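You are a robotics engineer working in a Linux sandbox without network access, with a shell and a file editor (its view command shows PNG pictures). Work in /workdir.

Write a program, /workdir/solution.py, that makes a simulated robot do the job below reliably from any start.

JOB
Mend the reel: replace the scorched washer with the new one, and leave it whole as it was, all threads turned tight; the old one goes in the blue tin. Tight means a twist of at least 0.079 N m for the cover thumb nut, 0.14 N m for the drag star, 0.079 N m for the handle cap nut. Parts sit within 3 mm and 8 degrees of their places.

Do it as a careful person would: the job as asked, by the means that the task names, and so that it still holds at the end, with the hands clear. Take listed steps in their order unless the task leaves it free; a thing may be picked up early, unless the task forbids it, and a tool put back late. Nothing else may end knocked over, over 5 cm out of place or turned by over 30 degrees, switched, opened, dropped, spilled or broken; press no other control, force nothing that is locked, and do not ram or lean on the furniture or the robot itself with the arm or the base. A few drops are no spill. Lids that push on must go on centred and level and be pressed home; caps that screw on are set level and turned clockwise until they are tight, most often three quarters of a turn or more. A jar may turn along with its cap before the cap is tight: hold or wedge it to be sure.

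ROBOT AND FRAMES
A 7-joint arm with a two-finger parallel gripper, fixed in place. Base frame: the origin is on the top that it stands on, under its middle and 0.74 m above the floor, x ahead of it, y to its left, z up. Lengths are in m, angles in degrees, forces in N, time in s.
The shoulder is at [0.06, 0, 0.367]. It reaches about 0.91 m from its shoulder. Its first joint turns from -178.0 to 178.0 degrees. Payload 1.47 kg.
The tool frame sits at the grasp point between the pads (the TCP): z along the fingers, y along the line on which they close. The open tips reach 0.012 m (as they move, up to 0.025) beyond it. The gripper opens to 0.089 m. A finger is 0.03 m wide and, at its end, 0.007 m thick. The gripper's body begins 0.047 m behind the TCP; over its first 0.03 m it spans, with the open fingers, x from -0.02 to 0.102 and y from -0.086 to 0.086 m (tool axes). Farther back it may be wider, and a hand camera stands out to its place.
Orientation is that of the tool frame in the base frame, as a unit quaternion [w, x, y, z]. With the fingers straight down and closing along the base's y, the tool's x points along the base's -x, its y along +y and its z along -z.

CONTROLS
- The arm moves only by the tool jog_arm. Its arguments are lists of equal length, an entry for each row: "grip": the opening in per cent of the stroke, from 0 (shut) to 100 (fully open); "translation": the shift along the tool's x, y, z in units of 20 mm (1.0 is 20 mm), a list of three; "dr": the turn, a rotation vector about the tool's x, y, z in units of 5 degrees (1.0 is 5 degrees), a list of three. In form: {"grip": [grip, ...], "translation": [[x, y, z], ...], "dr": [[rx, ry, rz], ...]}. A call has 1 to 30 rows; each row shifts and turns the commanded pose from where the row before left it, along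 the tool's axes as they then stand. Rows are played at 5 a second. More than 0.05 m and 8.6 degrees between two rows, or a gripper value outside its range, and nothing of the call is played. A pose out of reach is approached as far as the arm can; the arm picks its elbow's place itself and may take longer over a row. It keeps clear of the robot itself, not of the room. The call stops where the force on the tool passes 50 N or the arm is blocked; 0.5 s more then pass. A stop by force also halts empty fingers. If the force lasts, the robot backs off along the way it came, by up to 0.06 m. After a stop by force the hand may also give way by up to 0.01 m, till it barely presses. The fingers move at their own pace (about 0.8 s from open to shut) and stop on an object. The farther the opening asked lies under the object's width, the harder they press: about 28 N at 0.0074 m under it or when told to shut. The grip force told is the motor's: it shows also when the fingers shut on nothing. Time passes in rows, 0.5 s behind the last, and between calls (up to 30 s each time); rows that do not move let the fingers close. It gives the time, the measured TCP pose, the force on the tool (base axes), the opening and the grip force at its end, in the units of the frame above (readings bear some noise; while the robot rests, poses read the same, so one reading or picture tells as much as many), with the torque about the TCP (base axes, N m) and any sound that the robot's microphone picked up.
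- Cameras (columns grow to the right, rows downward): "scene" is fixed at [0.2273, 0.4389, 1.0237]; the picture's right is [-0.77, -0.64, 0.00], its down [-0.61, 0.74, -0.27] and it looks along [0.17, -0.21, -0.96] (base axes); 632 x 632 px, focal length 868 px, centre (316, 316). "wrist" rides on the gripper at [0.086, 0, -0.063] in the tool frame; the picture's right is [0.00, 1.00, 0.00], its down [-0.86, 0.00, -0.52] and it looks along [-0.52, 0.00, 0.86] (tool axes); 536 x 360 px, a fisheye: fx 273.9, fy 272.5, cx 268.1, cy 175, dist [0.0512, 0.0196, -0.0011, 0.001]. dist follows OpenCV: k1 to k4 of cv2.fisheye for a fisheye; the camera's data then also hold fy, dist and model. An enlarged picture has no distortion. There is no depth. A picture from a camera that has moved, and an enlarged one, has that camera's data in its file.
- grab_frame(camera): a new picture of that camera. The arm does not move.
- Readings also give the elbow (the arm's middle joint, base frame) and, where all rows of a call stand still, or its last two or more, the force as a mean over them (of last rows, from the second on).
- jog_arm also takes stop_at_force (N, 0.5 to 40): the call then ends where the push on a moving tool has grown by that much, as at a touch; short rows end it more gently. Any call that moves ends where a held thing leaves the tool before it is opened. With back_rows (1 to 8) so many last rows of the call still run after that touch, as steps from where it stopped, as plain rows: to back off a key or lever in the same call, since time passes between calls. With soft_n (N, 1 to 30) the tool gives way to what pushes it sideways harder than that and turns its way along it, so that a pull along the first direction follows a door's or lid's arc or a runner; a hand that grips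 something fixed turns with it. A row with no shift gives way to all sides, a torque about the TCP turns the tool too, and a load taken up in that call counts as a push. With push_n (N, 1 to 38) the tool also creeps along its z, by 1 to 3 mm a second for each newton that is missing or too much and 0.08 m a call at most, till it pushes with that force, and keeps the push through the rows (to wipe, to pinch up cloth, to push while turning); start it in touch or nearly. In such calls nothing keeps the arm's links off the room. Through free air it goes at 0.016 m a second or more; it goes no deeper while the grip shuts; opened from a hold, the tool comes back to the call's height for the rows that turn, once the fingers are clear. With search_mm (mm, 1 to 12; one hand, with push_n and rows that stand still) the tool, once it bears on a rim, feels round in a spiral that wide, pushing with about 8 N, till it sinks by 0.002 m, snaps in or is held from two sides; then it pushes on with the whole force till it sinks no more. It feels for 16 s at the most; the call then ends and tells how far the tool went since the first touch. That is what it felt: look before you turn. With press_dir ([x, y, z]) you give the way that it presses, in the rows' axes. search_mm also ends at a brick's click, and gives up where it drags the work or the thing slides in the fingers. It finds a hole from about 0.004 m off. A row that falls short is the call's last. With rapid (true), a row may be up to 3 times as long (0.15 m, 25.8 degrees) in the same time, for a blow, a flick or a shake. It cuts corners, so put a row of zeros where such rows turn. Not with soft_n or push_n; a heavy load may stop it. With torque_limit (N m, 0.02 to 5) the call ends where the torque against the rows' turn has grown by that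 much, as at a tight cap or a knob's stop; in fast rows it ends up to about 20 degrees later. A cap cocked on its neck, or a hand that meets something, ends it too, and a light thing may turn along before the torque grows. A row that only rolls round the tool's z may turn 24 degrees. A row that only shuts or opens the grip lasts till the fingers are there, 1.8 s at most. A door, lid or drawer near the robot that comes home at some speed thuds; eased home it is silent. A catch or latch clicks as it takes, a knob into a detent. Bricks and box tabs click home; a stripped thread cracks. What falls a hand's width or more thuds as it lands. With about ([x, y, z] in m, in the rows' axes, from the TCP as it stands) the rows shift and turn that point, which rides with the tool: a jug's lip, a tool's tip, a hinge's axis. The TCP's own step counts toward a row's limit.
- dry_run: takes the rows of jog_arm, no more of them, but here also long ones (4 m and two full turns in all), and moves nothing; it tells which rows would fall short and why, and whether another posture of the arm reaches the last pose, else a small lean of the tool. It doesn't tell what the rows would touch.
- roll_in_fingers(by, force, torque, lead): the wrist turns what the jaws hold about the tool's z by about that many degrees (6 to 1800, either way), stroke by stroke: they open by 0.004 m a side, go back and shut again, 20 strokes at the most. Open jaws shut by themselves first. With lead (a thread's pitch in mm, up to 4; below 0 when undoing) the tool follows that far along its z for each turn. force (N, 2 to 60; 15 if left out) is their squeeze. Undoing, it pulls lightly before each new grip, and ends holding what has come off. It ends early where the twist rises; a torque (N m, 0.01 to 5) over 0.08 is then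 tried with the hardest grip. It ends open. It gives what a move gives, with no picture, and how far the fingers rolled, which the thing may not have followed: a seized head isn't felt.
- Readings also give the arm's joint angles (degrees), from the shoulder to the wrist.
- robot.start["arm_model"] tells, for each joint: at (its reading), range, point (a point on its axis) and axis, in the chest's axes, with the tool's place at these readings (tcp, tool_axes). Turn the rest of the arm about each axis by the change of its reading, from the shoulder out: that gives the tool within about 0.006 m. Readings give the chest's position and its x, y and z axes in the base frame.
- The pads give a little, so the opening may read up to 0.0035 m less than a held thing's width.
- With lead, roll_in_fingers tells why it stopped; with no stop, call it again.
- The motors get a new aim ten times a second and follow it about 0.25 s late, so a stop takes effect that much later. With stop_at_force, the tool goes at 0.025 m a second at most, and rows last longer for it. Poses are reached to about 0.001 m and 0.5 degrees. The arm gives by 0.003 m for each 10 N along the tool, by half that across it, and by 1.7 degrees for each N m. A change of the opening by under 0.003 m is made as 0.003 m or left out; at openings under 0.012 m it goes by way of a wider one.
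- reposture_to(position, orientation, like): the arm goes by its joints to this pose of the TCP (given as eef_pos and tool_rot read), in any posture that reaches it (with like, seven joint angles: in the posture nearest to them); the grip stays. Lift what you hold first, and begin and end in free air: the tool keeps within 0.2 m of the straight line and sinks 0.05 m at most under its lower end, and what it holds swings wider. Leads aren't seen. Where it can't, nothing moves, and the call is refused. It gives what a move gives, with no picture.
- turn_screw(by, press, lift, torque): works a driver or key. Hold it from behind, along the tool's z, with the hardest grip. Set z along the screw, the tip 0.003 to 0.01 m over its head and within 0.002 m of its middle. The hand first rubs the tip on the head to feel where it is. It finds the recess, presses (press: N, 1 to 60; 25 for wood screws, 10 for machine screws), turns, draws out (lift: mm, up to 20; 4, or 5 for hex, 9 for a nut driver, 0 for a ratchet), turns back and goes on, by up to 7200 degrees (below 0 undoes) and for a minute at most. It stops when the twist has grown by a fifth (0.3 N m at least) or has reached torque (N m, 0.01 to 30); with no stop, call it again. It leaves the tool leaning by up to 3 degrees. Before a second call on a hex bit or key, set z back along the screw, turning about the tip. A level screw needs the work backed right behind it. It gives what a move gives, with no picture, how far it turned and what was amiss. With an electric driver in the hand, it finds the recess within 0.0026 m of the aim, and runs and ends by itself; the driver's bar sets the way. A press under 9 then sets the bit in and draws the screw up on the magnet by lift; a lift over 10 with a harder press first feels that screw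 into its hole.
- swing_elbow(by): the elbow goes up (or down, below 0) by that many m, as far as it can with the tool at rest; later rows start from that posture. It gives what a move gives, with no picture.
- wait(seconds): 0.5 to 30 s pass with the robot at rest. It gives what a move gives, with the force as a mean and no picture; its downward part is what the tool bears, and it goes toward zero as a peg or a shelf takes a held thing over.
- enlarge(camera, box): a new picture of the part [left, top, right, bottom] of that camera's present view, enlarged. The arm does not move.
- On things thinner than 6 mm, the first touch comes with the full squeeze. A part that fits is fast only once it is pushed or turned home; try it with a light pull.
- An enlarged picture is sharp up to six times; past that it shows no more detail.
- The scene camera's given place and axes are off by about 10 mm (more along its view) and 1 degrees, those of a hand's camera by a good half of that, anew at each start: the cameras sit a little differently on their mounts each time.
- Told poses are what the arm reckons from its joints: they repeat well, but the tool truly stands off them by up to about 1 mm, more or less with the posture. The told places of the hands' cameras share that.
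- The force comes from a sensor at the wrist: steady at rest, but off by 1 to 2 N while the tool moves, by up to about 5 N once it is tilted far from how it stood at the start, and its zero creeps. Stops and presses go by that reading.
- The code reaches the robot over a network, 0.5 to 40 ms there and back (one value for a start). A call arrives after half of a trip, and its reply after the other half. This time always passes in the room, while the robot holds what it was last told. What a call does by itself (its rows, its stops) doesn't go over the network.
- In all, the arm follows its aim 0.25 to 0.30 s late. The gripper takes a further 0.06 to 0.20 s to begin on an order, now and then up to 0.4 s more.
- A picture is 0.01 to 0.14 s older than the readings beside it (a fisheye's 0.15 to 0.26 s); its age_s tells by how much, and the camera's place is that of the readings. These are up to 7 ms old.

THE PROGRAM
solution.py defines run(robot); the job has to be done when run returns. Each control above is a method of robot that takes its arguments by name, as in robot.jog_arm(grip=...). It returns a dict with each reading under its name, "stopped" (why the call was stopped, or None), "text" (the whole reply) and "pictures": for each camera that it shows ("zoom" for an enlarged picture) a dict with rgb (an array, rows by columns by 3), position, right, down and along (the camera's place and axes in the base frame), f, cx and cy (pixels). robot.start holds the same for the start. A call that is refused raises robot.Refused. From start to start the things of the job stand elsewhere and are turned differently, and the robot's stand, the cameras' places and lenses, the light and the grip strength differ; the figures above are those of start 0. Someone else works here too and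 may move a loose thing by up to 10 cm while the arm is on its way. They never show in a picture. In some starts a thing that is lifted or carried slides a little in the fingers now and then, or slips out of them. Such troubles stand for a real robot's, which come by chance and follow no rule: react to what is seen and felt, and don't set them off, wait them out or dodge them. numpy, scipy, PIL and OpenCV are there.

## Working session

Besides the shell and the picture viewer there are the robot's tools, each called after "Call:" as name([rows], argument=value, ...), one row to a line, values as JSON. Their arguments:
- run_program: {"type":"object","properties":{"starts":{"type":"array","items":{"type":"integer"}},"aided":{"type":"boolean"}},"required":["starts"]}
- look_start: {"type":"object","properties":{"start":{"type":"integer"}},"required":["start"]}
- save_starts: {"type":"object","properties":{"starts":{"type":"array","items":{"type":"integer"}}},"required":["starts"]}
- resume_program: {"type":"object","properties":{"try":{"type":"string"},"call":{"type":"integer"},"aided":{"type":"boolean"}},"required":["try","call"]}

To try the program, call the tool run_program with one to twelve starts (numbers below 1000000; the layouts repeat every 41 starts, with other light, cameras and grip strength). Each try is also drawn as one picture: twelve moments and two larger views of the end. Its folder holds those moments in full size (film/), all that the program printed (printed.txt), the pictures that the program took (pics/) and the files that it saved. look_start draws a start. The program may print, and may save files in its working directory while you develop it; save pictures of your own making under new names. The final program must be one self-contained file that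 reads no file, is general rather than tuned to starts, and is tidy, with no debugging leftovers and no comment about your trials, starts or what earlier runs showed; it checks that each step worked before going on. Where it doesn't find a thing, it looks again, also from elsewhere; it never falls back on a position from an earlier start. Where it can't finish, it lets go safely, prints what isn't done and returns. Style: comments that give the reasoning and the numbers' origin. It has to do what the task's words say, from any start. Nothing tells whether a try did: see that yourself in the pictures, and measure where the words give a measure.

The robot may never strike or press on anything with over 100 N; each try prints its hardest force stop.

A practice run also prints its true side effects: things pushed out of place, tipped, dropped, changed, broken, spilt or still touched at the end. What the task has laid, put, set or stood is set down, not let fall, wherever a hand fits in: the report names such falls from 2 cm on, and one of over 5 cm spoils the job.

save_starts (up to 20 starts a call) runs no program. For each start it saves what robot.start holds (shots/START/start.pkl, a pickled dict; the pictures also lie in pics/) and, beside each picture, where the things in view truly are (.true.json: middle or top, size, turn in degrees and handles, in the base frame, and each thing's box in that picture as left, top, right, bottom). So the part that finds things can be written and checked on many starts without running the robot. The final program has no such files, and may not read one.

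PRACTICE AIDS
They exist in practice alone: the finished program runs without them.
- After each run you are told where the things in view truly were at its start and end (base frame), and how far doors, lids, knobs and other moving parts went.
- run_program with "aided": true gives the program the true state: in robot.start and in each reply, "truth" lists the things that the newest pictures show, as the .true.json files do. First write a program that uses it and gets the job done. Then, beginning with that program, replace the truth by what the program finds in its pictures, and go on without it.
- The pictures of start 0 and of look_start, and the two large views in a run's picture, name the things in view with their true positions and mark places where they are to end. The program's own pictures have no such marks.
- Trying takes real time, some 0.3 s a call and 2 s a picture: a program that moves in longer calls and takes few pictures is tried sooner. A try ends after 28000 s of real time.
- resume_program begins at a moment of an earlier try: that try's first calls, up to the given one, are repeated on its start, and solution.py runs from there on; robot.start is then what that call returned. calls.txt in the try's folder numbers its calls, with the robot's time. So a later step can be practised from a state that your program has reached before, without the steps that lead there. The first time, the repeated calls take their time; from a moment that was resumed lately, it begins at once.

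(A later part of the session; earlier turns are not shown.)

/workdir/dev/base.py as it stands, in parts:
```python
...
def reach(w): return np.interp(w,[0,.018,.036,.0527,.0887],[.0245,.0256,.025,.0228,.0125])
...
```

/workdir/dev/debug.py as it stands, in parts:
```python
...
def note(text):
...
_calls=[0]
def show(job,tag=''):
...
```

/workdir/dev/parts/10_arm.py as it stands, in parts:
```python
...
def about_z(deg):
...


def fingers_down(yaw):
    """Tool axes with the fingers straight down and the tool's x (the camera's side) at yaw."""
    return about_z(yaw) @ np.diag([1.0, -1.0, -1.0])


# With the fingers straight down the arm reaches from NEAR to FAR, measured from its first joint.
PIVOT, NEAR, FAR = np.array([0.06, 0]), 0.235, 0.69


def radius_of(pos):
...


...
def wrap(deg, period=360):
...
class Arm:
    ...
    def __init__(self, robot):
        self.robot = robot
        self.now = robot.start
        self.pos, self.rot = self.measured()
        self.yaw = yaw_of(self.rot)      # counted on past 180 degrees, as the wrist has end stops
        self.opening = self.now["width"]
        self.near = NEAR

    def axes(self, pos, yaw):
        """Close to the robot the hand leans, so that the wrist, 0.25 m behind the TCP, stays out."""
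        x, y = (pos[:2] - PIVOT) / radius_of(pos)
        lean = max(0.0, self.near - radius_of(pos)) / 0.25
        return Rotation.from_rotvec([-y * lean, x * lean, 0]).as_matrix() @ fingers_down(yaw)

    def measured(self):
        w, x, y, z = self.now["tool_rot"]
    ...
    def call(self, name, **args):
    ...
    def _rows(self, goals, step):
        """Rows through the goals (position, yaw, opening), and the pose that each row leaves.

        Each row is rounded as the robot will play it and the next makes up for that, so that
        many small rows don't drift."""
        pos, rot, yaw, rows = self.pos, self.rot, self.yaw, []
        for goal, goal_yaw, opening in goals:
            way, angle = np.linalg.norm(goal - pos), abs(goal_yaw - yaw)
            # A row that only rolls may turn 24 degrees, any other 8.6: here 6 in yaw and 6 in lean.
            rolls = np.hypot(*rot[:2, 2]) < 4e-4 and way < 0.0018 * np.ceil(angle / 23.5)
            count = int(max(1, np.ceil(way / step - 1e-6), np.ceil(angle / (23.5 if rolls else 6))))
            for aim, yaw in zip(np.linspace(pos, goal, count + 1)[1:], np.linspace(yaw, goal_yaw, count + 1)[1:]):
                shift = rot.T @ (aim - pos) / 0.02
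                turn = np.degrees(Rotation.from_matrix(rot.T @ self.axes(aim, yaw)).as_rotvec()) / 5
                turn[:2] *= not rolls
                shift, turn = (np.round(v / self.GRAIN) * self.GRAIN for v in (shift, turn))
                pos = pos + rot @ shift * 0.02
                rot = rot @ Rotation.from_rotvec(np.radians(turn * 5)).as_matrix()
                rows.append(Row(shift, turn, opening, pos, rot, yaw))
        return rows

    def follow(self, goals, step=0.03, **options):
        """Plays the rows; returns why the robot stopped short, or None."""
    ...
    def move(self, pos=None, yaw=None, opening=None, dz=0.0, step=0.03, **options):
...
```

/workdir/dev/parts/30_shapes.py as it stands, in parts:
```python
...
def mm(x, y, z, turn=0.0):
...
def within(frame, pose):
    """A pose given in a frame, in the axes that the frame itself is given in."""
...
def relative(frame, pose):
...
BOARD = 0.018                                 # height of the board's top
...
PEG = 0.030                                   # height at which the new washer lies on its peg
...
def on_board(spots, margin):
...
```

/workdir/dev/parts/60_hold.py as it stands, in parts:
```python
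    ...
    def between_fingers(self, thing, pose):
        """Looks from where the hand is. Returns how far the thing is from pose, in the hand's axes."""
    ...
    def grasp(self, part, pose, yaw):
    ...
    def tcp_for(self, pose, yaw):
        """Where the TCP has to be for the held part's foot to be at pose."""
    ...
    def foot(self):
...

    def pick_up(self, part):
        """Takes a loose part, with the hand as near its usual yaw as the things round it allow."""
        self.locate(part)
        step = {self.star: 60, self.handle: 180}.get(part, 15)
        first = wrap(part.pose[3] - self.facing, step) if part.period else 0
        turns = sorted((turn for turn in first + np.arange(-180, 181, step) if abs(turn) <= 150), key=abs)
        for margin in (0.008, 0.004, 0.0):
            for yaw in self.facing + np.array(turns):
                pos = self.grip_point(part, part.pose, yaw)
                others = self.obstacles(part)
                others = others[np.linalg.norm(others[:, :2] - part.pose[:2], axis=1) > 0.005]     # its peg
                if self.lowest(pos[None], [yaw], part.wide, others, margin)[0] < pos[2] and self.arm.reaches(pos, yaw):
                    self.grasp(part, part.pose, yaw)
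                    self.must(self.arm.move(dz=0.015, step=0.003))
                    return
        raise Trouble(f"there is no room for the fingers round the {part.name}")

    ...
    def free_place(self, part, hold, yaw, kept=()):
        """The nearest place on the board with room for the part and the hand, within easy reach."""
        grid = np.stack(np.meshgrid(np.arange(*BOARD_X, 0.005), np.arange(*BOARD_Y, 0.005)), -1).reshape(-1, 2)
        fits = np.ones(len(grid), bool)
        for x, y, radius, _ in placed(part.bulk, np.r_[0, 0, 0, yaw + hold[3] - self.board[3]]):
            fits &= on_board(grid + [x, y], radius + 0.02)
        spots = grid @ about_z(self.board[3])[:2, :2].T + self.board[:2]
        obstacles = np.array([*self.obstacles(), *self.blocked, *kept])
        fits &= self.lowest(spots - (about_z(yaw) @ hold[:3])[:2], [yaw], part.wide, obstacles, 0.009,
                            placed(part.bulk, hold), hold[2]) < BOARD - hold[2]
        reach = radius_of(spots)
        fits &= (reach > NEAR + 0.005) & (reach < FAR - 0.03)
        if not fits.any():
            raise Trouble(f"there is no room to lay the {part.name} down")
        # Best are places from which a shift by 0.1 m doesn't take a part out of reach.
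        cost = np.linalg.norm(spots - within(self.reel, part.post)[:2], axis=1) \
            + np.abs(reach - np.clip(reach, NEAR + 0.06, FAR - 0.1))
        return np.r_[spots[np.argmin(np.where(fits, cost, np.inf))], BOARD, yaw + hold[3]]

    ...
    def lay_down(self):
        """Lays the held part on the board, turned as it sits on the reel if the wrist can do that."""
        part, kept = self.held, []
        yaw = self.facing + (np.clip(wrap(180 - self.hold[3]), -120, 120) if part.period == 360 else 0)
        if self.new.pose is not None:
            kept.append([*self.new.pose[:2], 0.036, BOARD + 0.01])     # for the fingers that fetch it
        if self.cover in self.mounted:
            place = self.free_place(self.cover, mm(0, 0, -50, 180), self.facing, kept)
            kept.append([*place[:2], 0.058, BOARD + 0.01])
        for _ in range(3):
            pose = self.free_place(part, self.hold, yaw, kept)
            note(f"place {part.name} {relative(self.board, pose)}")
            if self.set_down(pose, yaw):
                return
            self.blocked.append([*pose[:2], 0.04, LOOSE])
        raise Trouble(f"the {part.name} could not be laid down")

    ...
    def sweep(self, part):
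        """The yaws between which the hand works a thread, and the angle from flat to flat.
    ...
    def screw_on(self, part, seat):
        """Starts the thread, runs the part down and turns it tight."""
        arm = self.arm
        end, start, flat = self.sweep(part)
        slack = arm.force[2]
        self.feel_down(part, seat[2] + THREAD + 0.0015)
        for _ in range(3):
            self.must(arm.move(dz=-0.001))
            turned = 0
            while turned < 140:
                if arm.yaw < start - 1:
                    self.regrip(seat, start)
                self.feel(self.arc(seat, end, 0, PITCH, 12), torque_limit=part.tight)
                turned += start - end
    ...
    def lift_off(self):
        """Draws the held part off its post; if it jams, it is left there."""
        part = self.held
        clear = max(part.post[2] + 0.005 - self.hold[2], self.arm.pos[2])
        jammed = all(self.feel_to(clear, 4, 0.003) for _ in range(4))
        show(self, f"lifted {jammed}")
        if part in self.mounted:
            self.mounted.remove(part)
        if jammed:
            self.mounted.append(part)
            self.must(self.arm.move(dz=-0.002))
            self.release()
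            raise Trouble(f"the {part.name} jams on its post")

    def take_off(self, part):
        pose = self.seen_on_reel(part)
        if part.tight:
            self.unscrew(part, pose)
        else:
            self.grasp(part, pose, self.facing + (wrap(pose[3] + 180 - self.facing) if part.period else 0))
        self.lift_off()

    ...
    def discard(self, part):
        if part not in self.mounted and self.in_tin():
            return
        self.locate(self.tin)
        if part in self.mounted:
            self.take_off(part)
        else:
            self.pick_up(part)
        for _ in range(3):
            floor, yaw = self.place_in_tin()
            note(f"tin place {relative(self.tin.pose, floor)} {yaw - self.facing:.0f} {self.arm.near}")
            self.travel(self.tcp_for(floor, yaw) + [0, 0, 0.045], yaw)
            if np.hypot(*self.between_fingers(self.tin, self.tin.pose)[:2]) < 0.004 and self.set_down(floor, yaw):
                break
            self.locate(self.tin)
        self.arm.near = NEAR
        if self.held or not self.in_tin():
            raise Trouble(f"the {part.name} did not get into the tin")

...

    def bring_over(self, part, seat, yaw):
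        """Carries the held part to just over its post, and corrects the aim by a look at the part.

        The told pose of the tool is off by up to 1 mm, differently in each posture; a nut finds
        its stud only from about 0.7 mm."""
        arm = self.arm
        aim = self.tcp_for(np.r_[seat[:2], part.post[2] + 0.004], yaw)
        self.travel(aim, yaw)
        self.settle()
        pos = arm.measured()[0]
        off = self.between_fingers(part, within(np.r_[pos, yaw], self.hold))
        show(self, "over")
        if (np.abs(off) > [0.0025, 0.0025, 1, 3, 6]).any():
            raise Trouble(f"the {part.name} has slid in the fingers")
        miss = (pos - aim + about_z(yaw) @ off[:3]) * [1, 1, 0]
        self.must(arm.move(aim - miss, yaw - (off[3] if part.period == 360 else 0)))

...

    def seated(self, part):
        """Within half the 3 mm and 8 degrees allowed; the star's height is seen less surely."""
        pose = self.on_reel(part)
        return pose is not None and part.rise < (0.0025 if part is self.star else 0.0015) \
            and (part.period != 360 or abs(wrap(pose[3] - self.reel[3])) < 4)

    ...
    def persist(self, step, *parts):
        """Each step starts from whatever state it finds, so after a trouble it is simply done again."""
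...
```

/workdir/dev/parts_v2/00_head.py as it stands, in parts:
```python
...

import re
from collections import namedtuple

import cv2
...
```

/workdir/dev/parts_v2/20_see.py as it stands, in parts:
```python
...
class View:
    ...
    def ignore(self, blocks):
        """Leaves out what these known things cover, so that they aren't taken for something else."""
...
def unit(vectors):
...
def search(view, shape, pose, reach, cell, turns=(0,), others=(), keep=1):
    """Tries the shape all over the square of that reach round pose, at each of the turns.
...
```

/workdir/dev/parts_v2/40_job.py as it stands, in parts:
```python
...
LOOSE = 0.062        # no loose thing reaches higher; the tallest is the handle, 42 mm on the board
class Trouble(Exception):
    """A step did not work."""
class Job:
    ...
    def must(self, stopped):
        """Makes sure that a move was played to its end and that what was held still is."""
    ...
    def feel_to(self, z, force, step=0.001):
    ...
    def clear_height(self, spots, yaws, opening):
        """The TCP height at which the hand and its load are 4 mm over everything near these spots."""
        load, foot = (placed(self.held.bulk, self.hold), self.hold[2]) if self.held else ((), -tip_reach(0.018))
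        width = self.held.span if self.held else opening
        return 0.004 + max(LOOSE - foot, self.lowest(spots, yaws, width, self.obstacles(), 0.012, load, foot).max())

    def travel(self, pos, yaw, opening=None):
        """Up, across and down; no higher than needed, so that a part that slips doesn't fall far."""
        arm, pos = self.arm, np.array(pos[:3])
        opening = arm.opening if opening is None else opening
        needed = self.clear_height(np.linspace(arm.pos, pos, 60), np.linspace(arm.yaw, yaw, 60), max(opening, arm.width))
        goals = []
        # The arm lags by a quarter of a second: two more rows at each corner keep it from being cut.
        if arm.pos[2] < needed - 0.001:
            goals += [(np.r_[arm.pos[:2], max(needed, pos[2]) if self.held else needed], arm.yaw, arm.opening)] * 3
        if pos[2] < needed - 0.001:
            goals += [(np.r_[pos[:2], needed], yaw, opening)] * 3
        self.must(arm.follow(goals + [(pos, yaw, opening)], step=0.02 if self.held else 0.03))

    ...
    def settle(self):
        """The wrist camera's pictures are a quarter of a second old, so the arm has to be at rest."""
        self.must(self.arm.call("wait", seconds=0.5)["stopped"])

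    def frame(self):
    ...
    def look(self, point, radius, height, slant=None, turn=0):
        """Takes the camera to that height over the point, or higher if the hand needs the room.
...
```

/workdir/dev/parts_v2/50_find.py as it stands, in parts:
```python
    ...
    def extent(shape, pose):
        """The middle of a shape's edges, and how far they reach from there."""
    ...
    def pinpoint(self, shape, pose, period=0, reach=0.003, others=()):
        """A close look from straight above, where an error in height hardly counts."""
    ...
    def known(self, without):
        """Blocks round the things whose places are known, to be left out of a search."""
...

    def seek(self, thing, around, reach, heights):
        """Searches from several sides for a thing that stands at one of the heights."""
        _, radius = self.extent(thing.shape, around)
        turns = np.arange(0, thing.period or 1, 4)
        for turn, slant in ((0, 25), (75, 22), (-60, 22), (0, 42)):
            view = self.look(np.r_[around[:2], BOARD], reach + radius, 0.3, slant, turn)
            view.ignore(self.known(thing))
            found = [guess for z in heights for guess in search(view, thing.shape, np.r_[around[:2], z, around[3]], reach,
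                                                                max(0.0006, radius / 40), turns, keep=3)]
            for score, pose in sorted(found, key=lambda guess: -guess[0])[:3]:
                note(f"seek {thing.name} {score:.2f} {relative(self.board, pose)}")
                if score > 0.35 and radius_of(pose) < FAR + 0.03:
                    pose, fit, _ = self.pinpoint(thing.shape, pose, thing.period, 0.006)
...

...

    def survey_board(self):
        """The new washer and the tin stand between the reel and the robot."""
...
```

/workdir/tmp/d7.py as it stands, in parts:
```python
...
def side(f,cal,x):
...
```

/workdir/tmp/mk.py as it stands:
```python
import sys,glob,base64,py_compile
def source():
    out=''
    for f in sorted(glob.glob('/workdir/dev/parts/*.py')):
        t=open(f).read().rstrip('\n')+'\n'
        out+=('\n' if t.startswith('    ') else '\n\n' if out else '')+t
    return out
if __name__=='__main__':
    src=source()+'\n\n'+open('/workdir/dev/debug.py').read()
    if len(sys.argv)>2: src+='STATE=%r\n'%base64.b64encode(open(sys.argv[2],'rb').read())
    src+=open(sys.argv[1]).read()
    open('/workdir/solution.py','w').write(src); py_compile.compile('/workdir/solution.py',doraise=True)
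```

View /workdir/tmp/a.png

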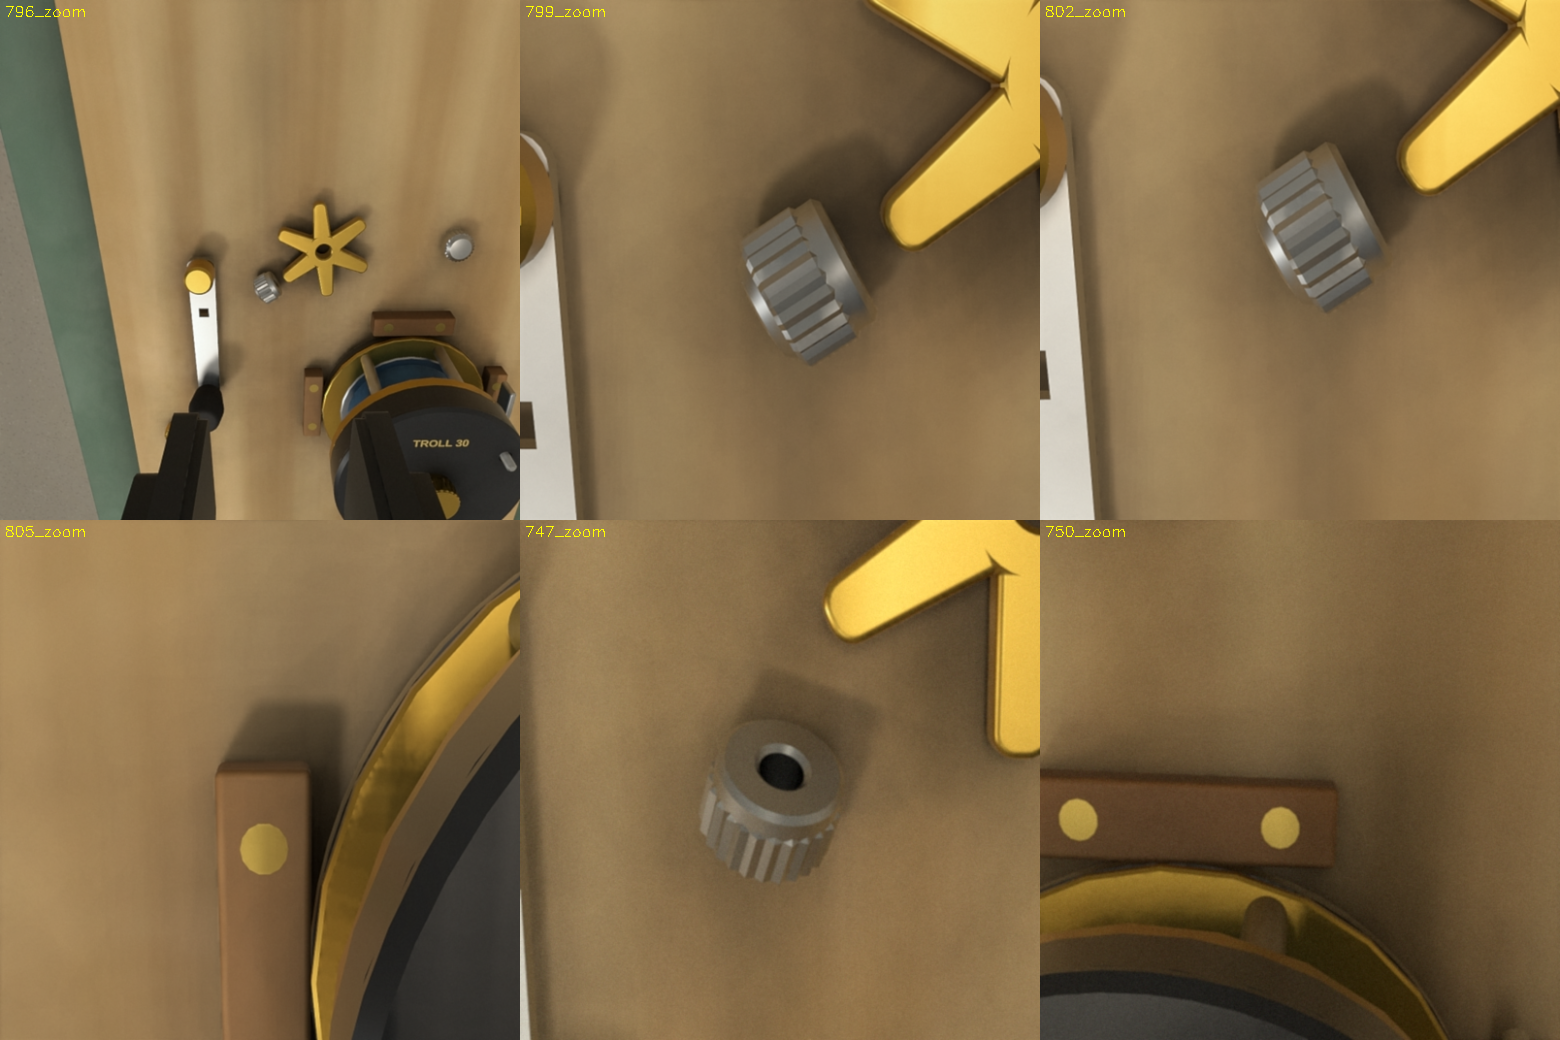

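```bash
cd /workdir && cat > tmp/sub.py <<'EOF'
P='/workdir/dev/parts/'
import glob
def F(n): return glob.glob(P+n+'*')[0]
def sub(n,a,b):
    f=F(n); t=open(f).read(); assert t.count(a)==1,(f,a,t.count(a)); open(f,'w').write(t.replace(a,b))
def between(n,a,z,b):
    """replace from a up to (not including) z"""
    f=F(n); t=open(f).read(); assert t.count(a)==1,(f,a,t.count(a)); i=t.index(a); j=t.index(z,i+1) if z else len(t); open(f,'w').write(t[:i]+b+t[j:])
EOF
python3 - <<'EOF'
import sys; sys.path.insert(0,'/workdir/tmp')
from sub import *
sub('00','import re\n','import re\nimport time\n')
sub('10','''def fingers_down(yaw):
    """Tool axes with the fingers straight down and the tool's x (the camera's side) at yaw."""
    return about_z(yaw) @ np.diag([1.0, -1.0, -1.0])
''','''def fingers_down(yaw, pitch=0.0):
    """Tool axes with the fingers down and the tool's x, the camera's side, at yaw; pitch lifts that side."""
    return Rotation.from_euler("ZYX", [yaw, -pitch, 180], degrees=True).as_matrix()
''')
sub('10','''# With the fingers straight down the arm reaches from NEAR to FAR, measured from its first joint.
PIVOT, NEAR, FAR = np.array([0.06, 0]), 0.235, 0.69''','''# With the fingers straight down the arm reaches from NEAR to FAR, measured from its first joint.
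# Any nearer, the elbow is folded to its stop and the wrist meets the shoulder.
PIVOT, NEAR, FAR = np.array([0.06, 0]), 0.275, 0.69''')
sub('10','''        self.near = NEAR
''','''        self.near, self.pitch = NEAR, 0.0
''')
sub('10','''.as_matrix() @ fingers_down(yaw)

    def measured''','''.as_matrix() @ fingers_down(yaw, self.pitch)

    def measured''')
between('10','            way, angle = np.linalg','                pos = pos + rot @ shift','''            way, angle = np.linalg.norm(goal - pos), abs(goal_yaw - yaw)
            tilt = np.degrees(np.arccos(min(1.0, rot[:, 2] @ self.axes(goal, goal_yaw)[:, 2])))
            # A row that only rolls may turn 24 degrees, any other 8.6: here 6 in yaw and 6 in tilt.
            rolls = np.hypot(*rot[:2, 2]) < 4e-4 and tilt < 0.05 and way < 0.0018 * np.ceil(angle / 23.5)
            count = int(np.ceil(max(1, way / step - 1e-6, angle / (23.5 if rolls else 6), tilt / 5)))
            for aim, yaw in zip(np.linspace(pos, goal, count + 1)[1:], np.linspace(yaw, goal_yaw, count + 1)[1:]):
                shift = rot.T @ (aim - pos) / 0.02
                turn = np.degrees(Rotation.from_matrix(rot.T @ self.axes(aim, yaw)).as_rotvec()) / 5
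                turn = turn * [0, 0, 1] if rolls else turn / max(1, np.linalg.norm(turn) / 1.7)
                shift, turn = (np.round(v / self.GRAIN) * self.GRAIN for v in (shift, turn))
''')
sub('40','''        self.must(self.arm.call("wait", seconds=0.5)["stopped"])
''','''        time.sleep(0.5)
''')
sub('40','''        """The TCP height at which the hand and its load are 4 mm over everything near these spots."""''','''        """The TCP height at which the hand and its load are clear over everything near these spots."""''')
sub('40','''        return 0.004 + max(LOOSE''','''        # A part may slide down in the fingers by about 5 mm.
        return (0.007 if self.held else 0.004) + max(LOOSE''')
sub('40','''step=0.02 if self.held else 0.03))''','''step=0.03))''')
# seek: heights by where the board is
between('50','    def seek(self','    def survey_board','''    def ground(self, pose):
        """The height of what a thing stands on there: the board, or else the table."""
        return BOARD if on_board(relative(self.board, pose), -0.003) else 0.0

    def seek(self, thing, around, reach, heights):
        """Searches from several sides for a thing that stands at one of the heights."""
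        _, radius = self.extent(thing.shape, around)
        turns = np.arange(0, thing.period or 1, 4)
        for turn, slant in ((0, 25), (75, 22), (-60, 22), (0, 42)):
            view = self.look(np.r_[around[:2], BOARD], reach + radius, 0.3, slant, turn)
            view.ignore(self.known(thing))
            found = [guess for z in heights for guess in search(view, thing.shape, np.r_[around[:2], z, around[3]], reach,
                                                                max(0.0006, radius / 40), turns, keep=3)
                     if z in (PEG, self.ground(guess[1]))]
            for score, pose in sorted(found, key=lambda guess: -guess[0])[:3]:
                note(f"seek {thing.name} {score:.2f} {relative(self.board, pose)}")
                if score > 0.35 and radius_of(pose) < FAR + 0.03:
                    pose, fit, _ = self.pinpoint(thing.shape, pose, thing.period, 0.006)
                    if fit > 0.45:
                        return pose
        raise Trouble(f"the {thing.name} was not found")

    def locate(self, thing):
        """Looks where a thing was last seen, then round about: it may have been moved by 0.1 m."""
        if thing.pose[2] < 0.04:
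            pose, fit, _ = self.pinpoint(thing.shape, thing.pose, thing.period, 0.006)
            if fit > 0.45:
                thing.pose = pose
                return
        thing.pose = self.seek(thing, thing.pose, 0.13, (BOARD, 0))

''')
# carrying
between('60','    def pick_up(self, part):','        for margin in (0.008','''    def pick_up(self, part, usual):
        """Takes a loose part, with the hand as near the usual yaw as the things round it allow."""
        self.locate(part)
        step = {self.star: 60, self.handle: 180}.get(part, 15)
        first = usual + (wrap(part.pose[3] - usual, step) if part.period else 0)
        yaws = [yaw for yaw in first + np.arange(-360, 361, step) if abs(yaw - self.facing) <= 150]
''')
sub('60','''            for yaw in self.facing + np.array(turns):
''','''            for yaw in sorted(yaws, key=lambda yaw: abs(yaw - usual)):
''')
sub('60','''                    self.grasp(part, part.pose, yaw)
                    self.must(self.arm.move(dz=0.015, step=0.003))
                    return
''','''                    self.grasp(part, part.pose, yaw)
                    return
''')
sub('60','''            self.pick_up(part)
        for _ in range(3):''','''            self.pick_up(part, self.facing)
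        for _ in range(3):''')
sub('60','''        # Best are places from which a shift by 0.1 m doesn't take a part out of reach.
        cost = np.linalg.norm(spots - within(self.reel, part.post)[:2], axis=1) \\
            + np.abs(reach - np.clip(reach, NEAR + 0.06, FAR - 0.1))
''','''        # Best are near places, reached without crossing the reel, from which a shift by 0.1 m
        # doesn't take a part out of reach.
        way = spots - within(self.reel, part.post)[:2]
        cost = np.linalg.norm(way, axis=1) - unit(way) @ (about_z(self.reel[3]) @ part.post[:3])[:2] \\
            + np.abs(reach - np.clip(reach, NEAR + 0.02, FAR - 0.1))
''')
sub('60','''        yaw = self.facing + (np.clip(wrap(180 - self.hold[3]), -120, 120) if part.period == 360 else 0)
''','''        yaw = self.facing + np.clip(wrap(180 - self.hold[3]), -120, 120) if part.period == 360 else self.arm.yaw
''')
sub('60','part.post[2] + 0.005 - self.hold[2]','part.post[2] + 0.007 - self.hold[2]')
between('60','    def bring_over(','    def seated(','''    def held_offset(self):
        """How far the held part is seen to be from where the arm's readings put it, in the hand's axes.

        Those are off by up to 1 mm, differently at each yaw, and a nut finds its stud only from 0.7 mm."""
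        off = self.between_fingers(self.held, within(np.r_[self.arm.measured()[0], self.arm.yaw], self.hold))
        if (np.abs(off) > [0.0028, 0.0028, 1, 3, 6]).any():
            raise Trouble(f"the {self.held.name} has slid in the fingers")
        return off[:4]

    def aim_at(self, seat, yaw, off):
        """The TCP's place and the yaw that put the held part, seen with that offset, on seat."""
        yaw -= off[3] if self.held.period == 360 else 0
        return self.tcp_for(seat, yaw) - about_z(yaw) @ off[:3], yaw

    def feel_down(self, seat, depth):
        """Lowers the held part on its post till it bears below depth.

        Where it catches, it is first aimed anew by a look at it, then nudged about."""
        arm, part = self.arm, self.held
        nudges = [(0.001 * np.cos(a), 0.001 * np.sin(a), 0) for a in np.radians([0, 180, 90, 270, 45, 225, 135, 315])]
        if part.period == 360:
            # A degree moves the cover's holes by 0.8 mm; the handle's square needs more.
            nudges[2:2] = [(0, 0, turn * (1 if part is self.cover else 2.5)) for turn in (1, -1, 2, -2)]
        left = None
        for attempt in range(30):
            before = self.foot()
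            self.feel_to(part.seat[2] - self.hold[2] - 0.003, 2.5 if part.tight else 4 if attempt else 3,
                         0.0005 if before < depth + 0.008 else 0.001)
            show(self, "down")
            if self.foot() < depth:
                return
            if before - self.foot() > 0.003 or not attempt:
                left = None      # it may have been a false stop: first go on straight
                continue
            if left is None:
                aim, yaw = self.aim_at(seat, seat[3] - self.hold[3] if part.period == 360 else arm.yaw, self.held_offset())
                yaw, left = arm.yaw + wrap(yaw - arm.yaw), [(0, 0, 0), *nudges]
            if not left:
                break
            x, y, turn = left.pop(0)
            self.must(arm.move(dz=0.0015))
            self.must(arm.move(np.r_[aim[:2] + [x, y], arm.pos[2]], yaw + turn))
        raise Trouble(f"the {part.name} catches on its post")

''')
t=open(F('60')).read().replace('self.feel_down(part, seat[2]','self.feel_down(seat, seat[2]'); open(F('60'),'w').write(t)
between('60','''        self.pick_up(part)
        turn = wrap(seat''','''        if part.tight:
            self.screw_on''','''        yaw = self.sweep(part)[1] if part.tight else self.facing
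        self.pick_up(part, yaw)
        if part.period == 360:
            yaw += wrap(seat[3] - self.hold[3] - yaw)
            if abs(yaw - self.facing) > 45:
                raise Trouble(f"the {part.name} has to be laid down the right way round first")
        off = self.held_offset()
        self.must(self.arm.move(dz=0.012, step=0.004))
        self.travel(*self.aim_at(np.r_[seat[:2], part.post[2] + 0.003], yaw, off))
        show(self, "over")
''')
EOF
cat > dev/r5.py <<'EOF'
# harness: lets each part go on its way from the reel, to see how fallen parts come to rest
import json
def truth_of(rep,job):
    out=[]
    for t in rep.get('truth',[]) if isinstance(rep.get('truth'),list) else rep.get('truth',{}).get('things',[]):
        if 'centre' in t: out.append(t)
    return out
@guarded
def run(robot):
    job=Job(robot); arm=job.arm; job.persist(job.find_reel); job.persist(job.survey_board)
    rng=np.random.default_rng(int(abs(job.mount[0])*1e7))
    for part in job.stack[::-1]+[job.old]:
        job.take_off(part)
        yaw=arm.yaw; pose=job.free_place(part,job.hold,yaw); pos=job.tcp_for(pose,yaw)
        z=job.clear_height(np.linspace(arm.pos,pos,60),np.full(60,yaw),0)
        if arm.pos[2]<z-0.001: arm.move(np.r_[arm.pos[:2],z])
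        start=arm.pos.copy(); end=np.r_[pos[:2],arm.pos[2]]; n=int(np.ceil(np.linalg.norm(end-start)/0.03))
        k=int(rng.choice([0,1,1,2,2,3,4])); k=min(k,n)
        goals=[(start,yaw,0 if k else part.span+0.012)]*1+[(start+(end-start)*(i+1)/n,yaw,0 if i+1<k else part.span+0.012) for i in range(n)]
        arm.follow(goals); job.held=None
        guess=np.r_[(start+(end-start)*k/n)[:2],0.06,yaw+job.hold[3]]
        time.sleep(1.5); arm.move(dz=0.05)
        seen={}; calls=[]
        for turn,slant,h,r in ((0,25,0.3,0.15),(75,22,0.3,0.15),(-60,22,0.3,0.15),(120,25,0.3,0.15)):
            job.look(np.r_[guess[:2],0.06],r,h,slant,turn); calls.append(_calls[0])
            for t in truth_of(arm.now,job): seen.setdefault((t['name'],tuple(np.round(t['centre'][:2],2))),t)
        nm={'handle':'reel handle','sleeve':'drag sleeve','cover':'reel side cover'}.get(part.name,part.name)
        c=[t for t in seen.values() if t['name']==nm]
        others=[within(job.reel,p.seat) if p in job.mounted else p.pose for p in job.nuts if p is not part]
        if part in job.nuts: c=[t for t in c if all(np.linalg.norm(np.array(t['centre'][:2])-o[:2])>0.006 for o in others)]
        rec=dict(part=part.name,k=k,n=n,calls=calls,reel=job.reel.tolist(),board=job.board.tolist(),mount=job.mount.tolist(),guess=guess.tolist(),truth=c[:1],
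                 mounted=[job.things.index(p) for p in job.mounted],poses=[None if p.pose is None else p.pose.tolist() for p in job.things],index=job.things.index(part))
        open('falls.jsonl','a').write(json.dumps(rec)+'\n')
        if not c: note(f"FALL {part.name} k={k}/{n} not seen"); part.pose=guess+[1,1,0,0]; continue
        t=c[0]; rel=relative(job.reel,np.r_[t['centre'],t['yaw']])
        note(f"FALL {part.name} k={k}/{n} at {np.round(rel*[1e3,1e3,1e3,1])} tilt {t['tilt']} z {t['foot_top_z']}")
        part.pose=np.r_[t['centre'][:2],t['foot_top_z'][0],t['yaw']]
        if t['foot_top_z'][1]>0.07:
            if np.linalg.norm(rel[:2]-part.post[:2])<0.02 and t['tilt']<8 and k==0:
                part.pose=None; job.mounted.append(part); job.take_off(part); job.lay_down()
            else: return
EOF
python3 tmp/mk.py dev/r5.py
```

```text
(no output)
```

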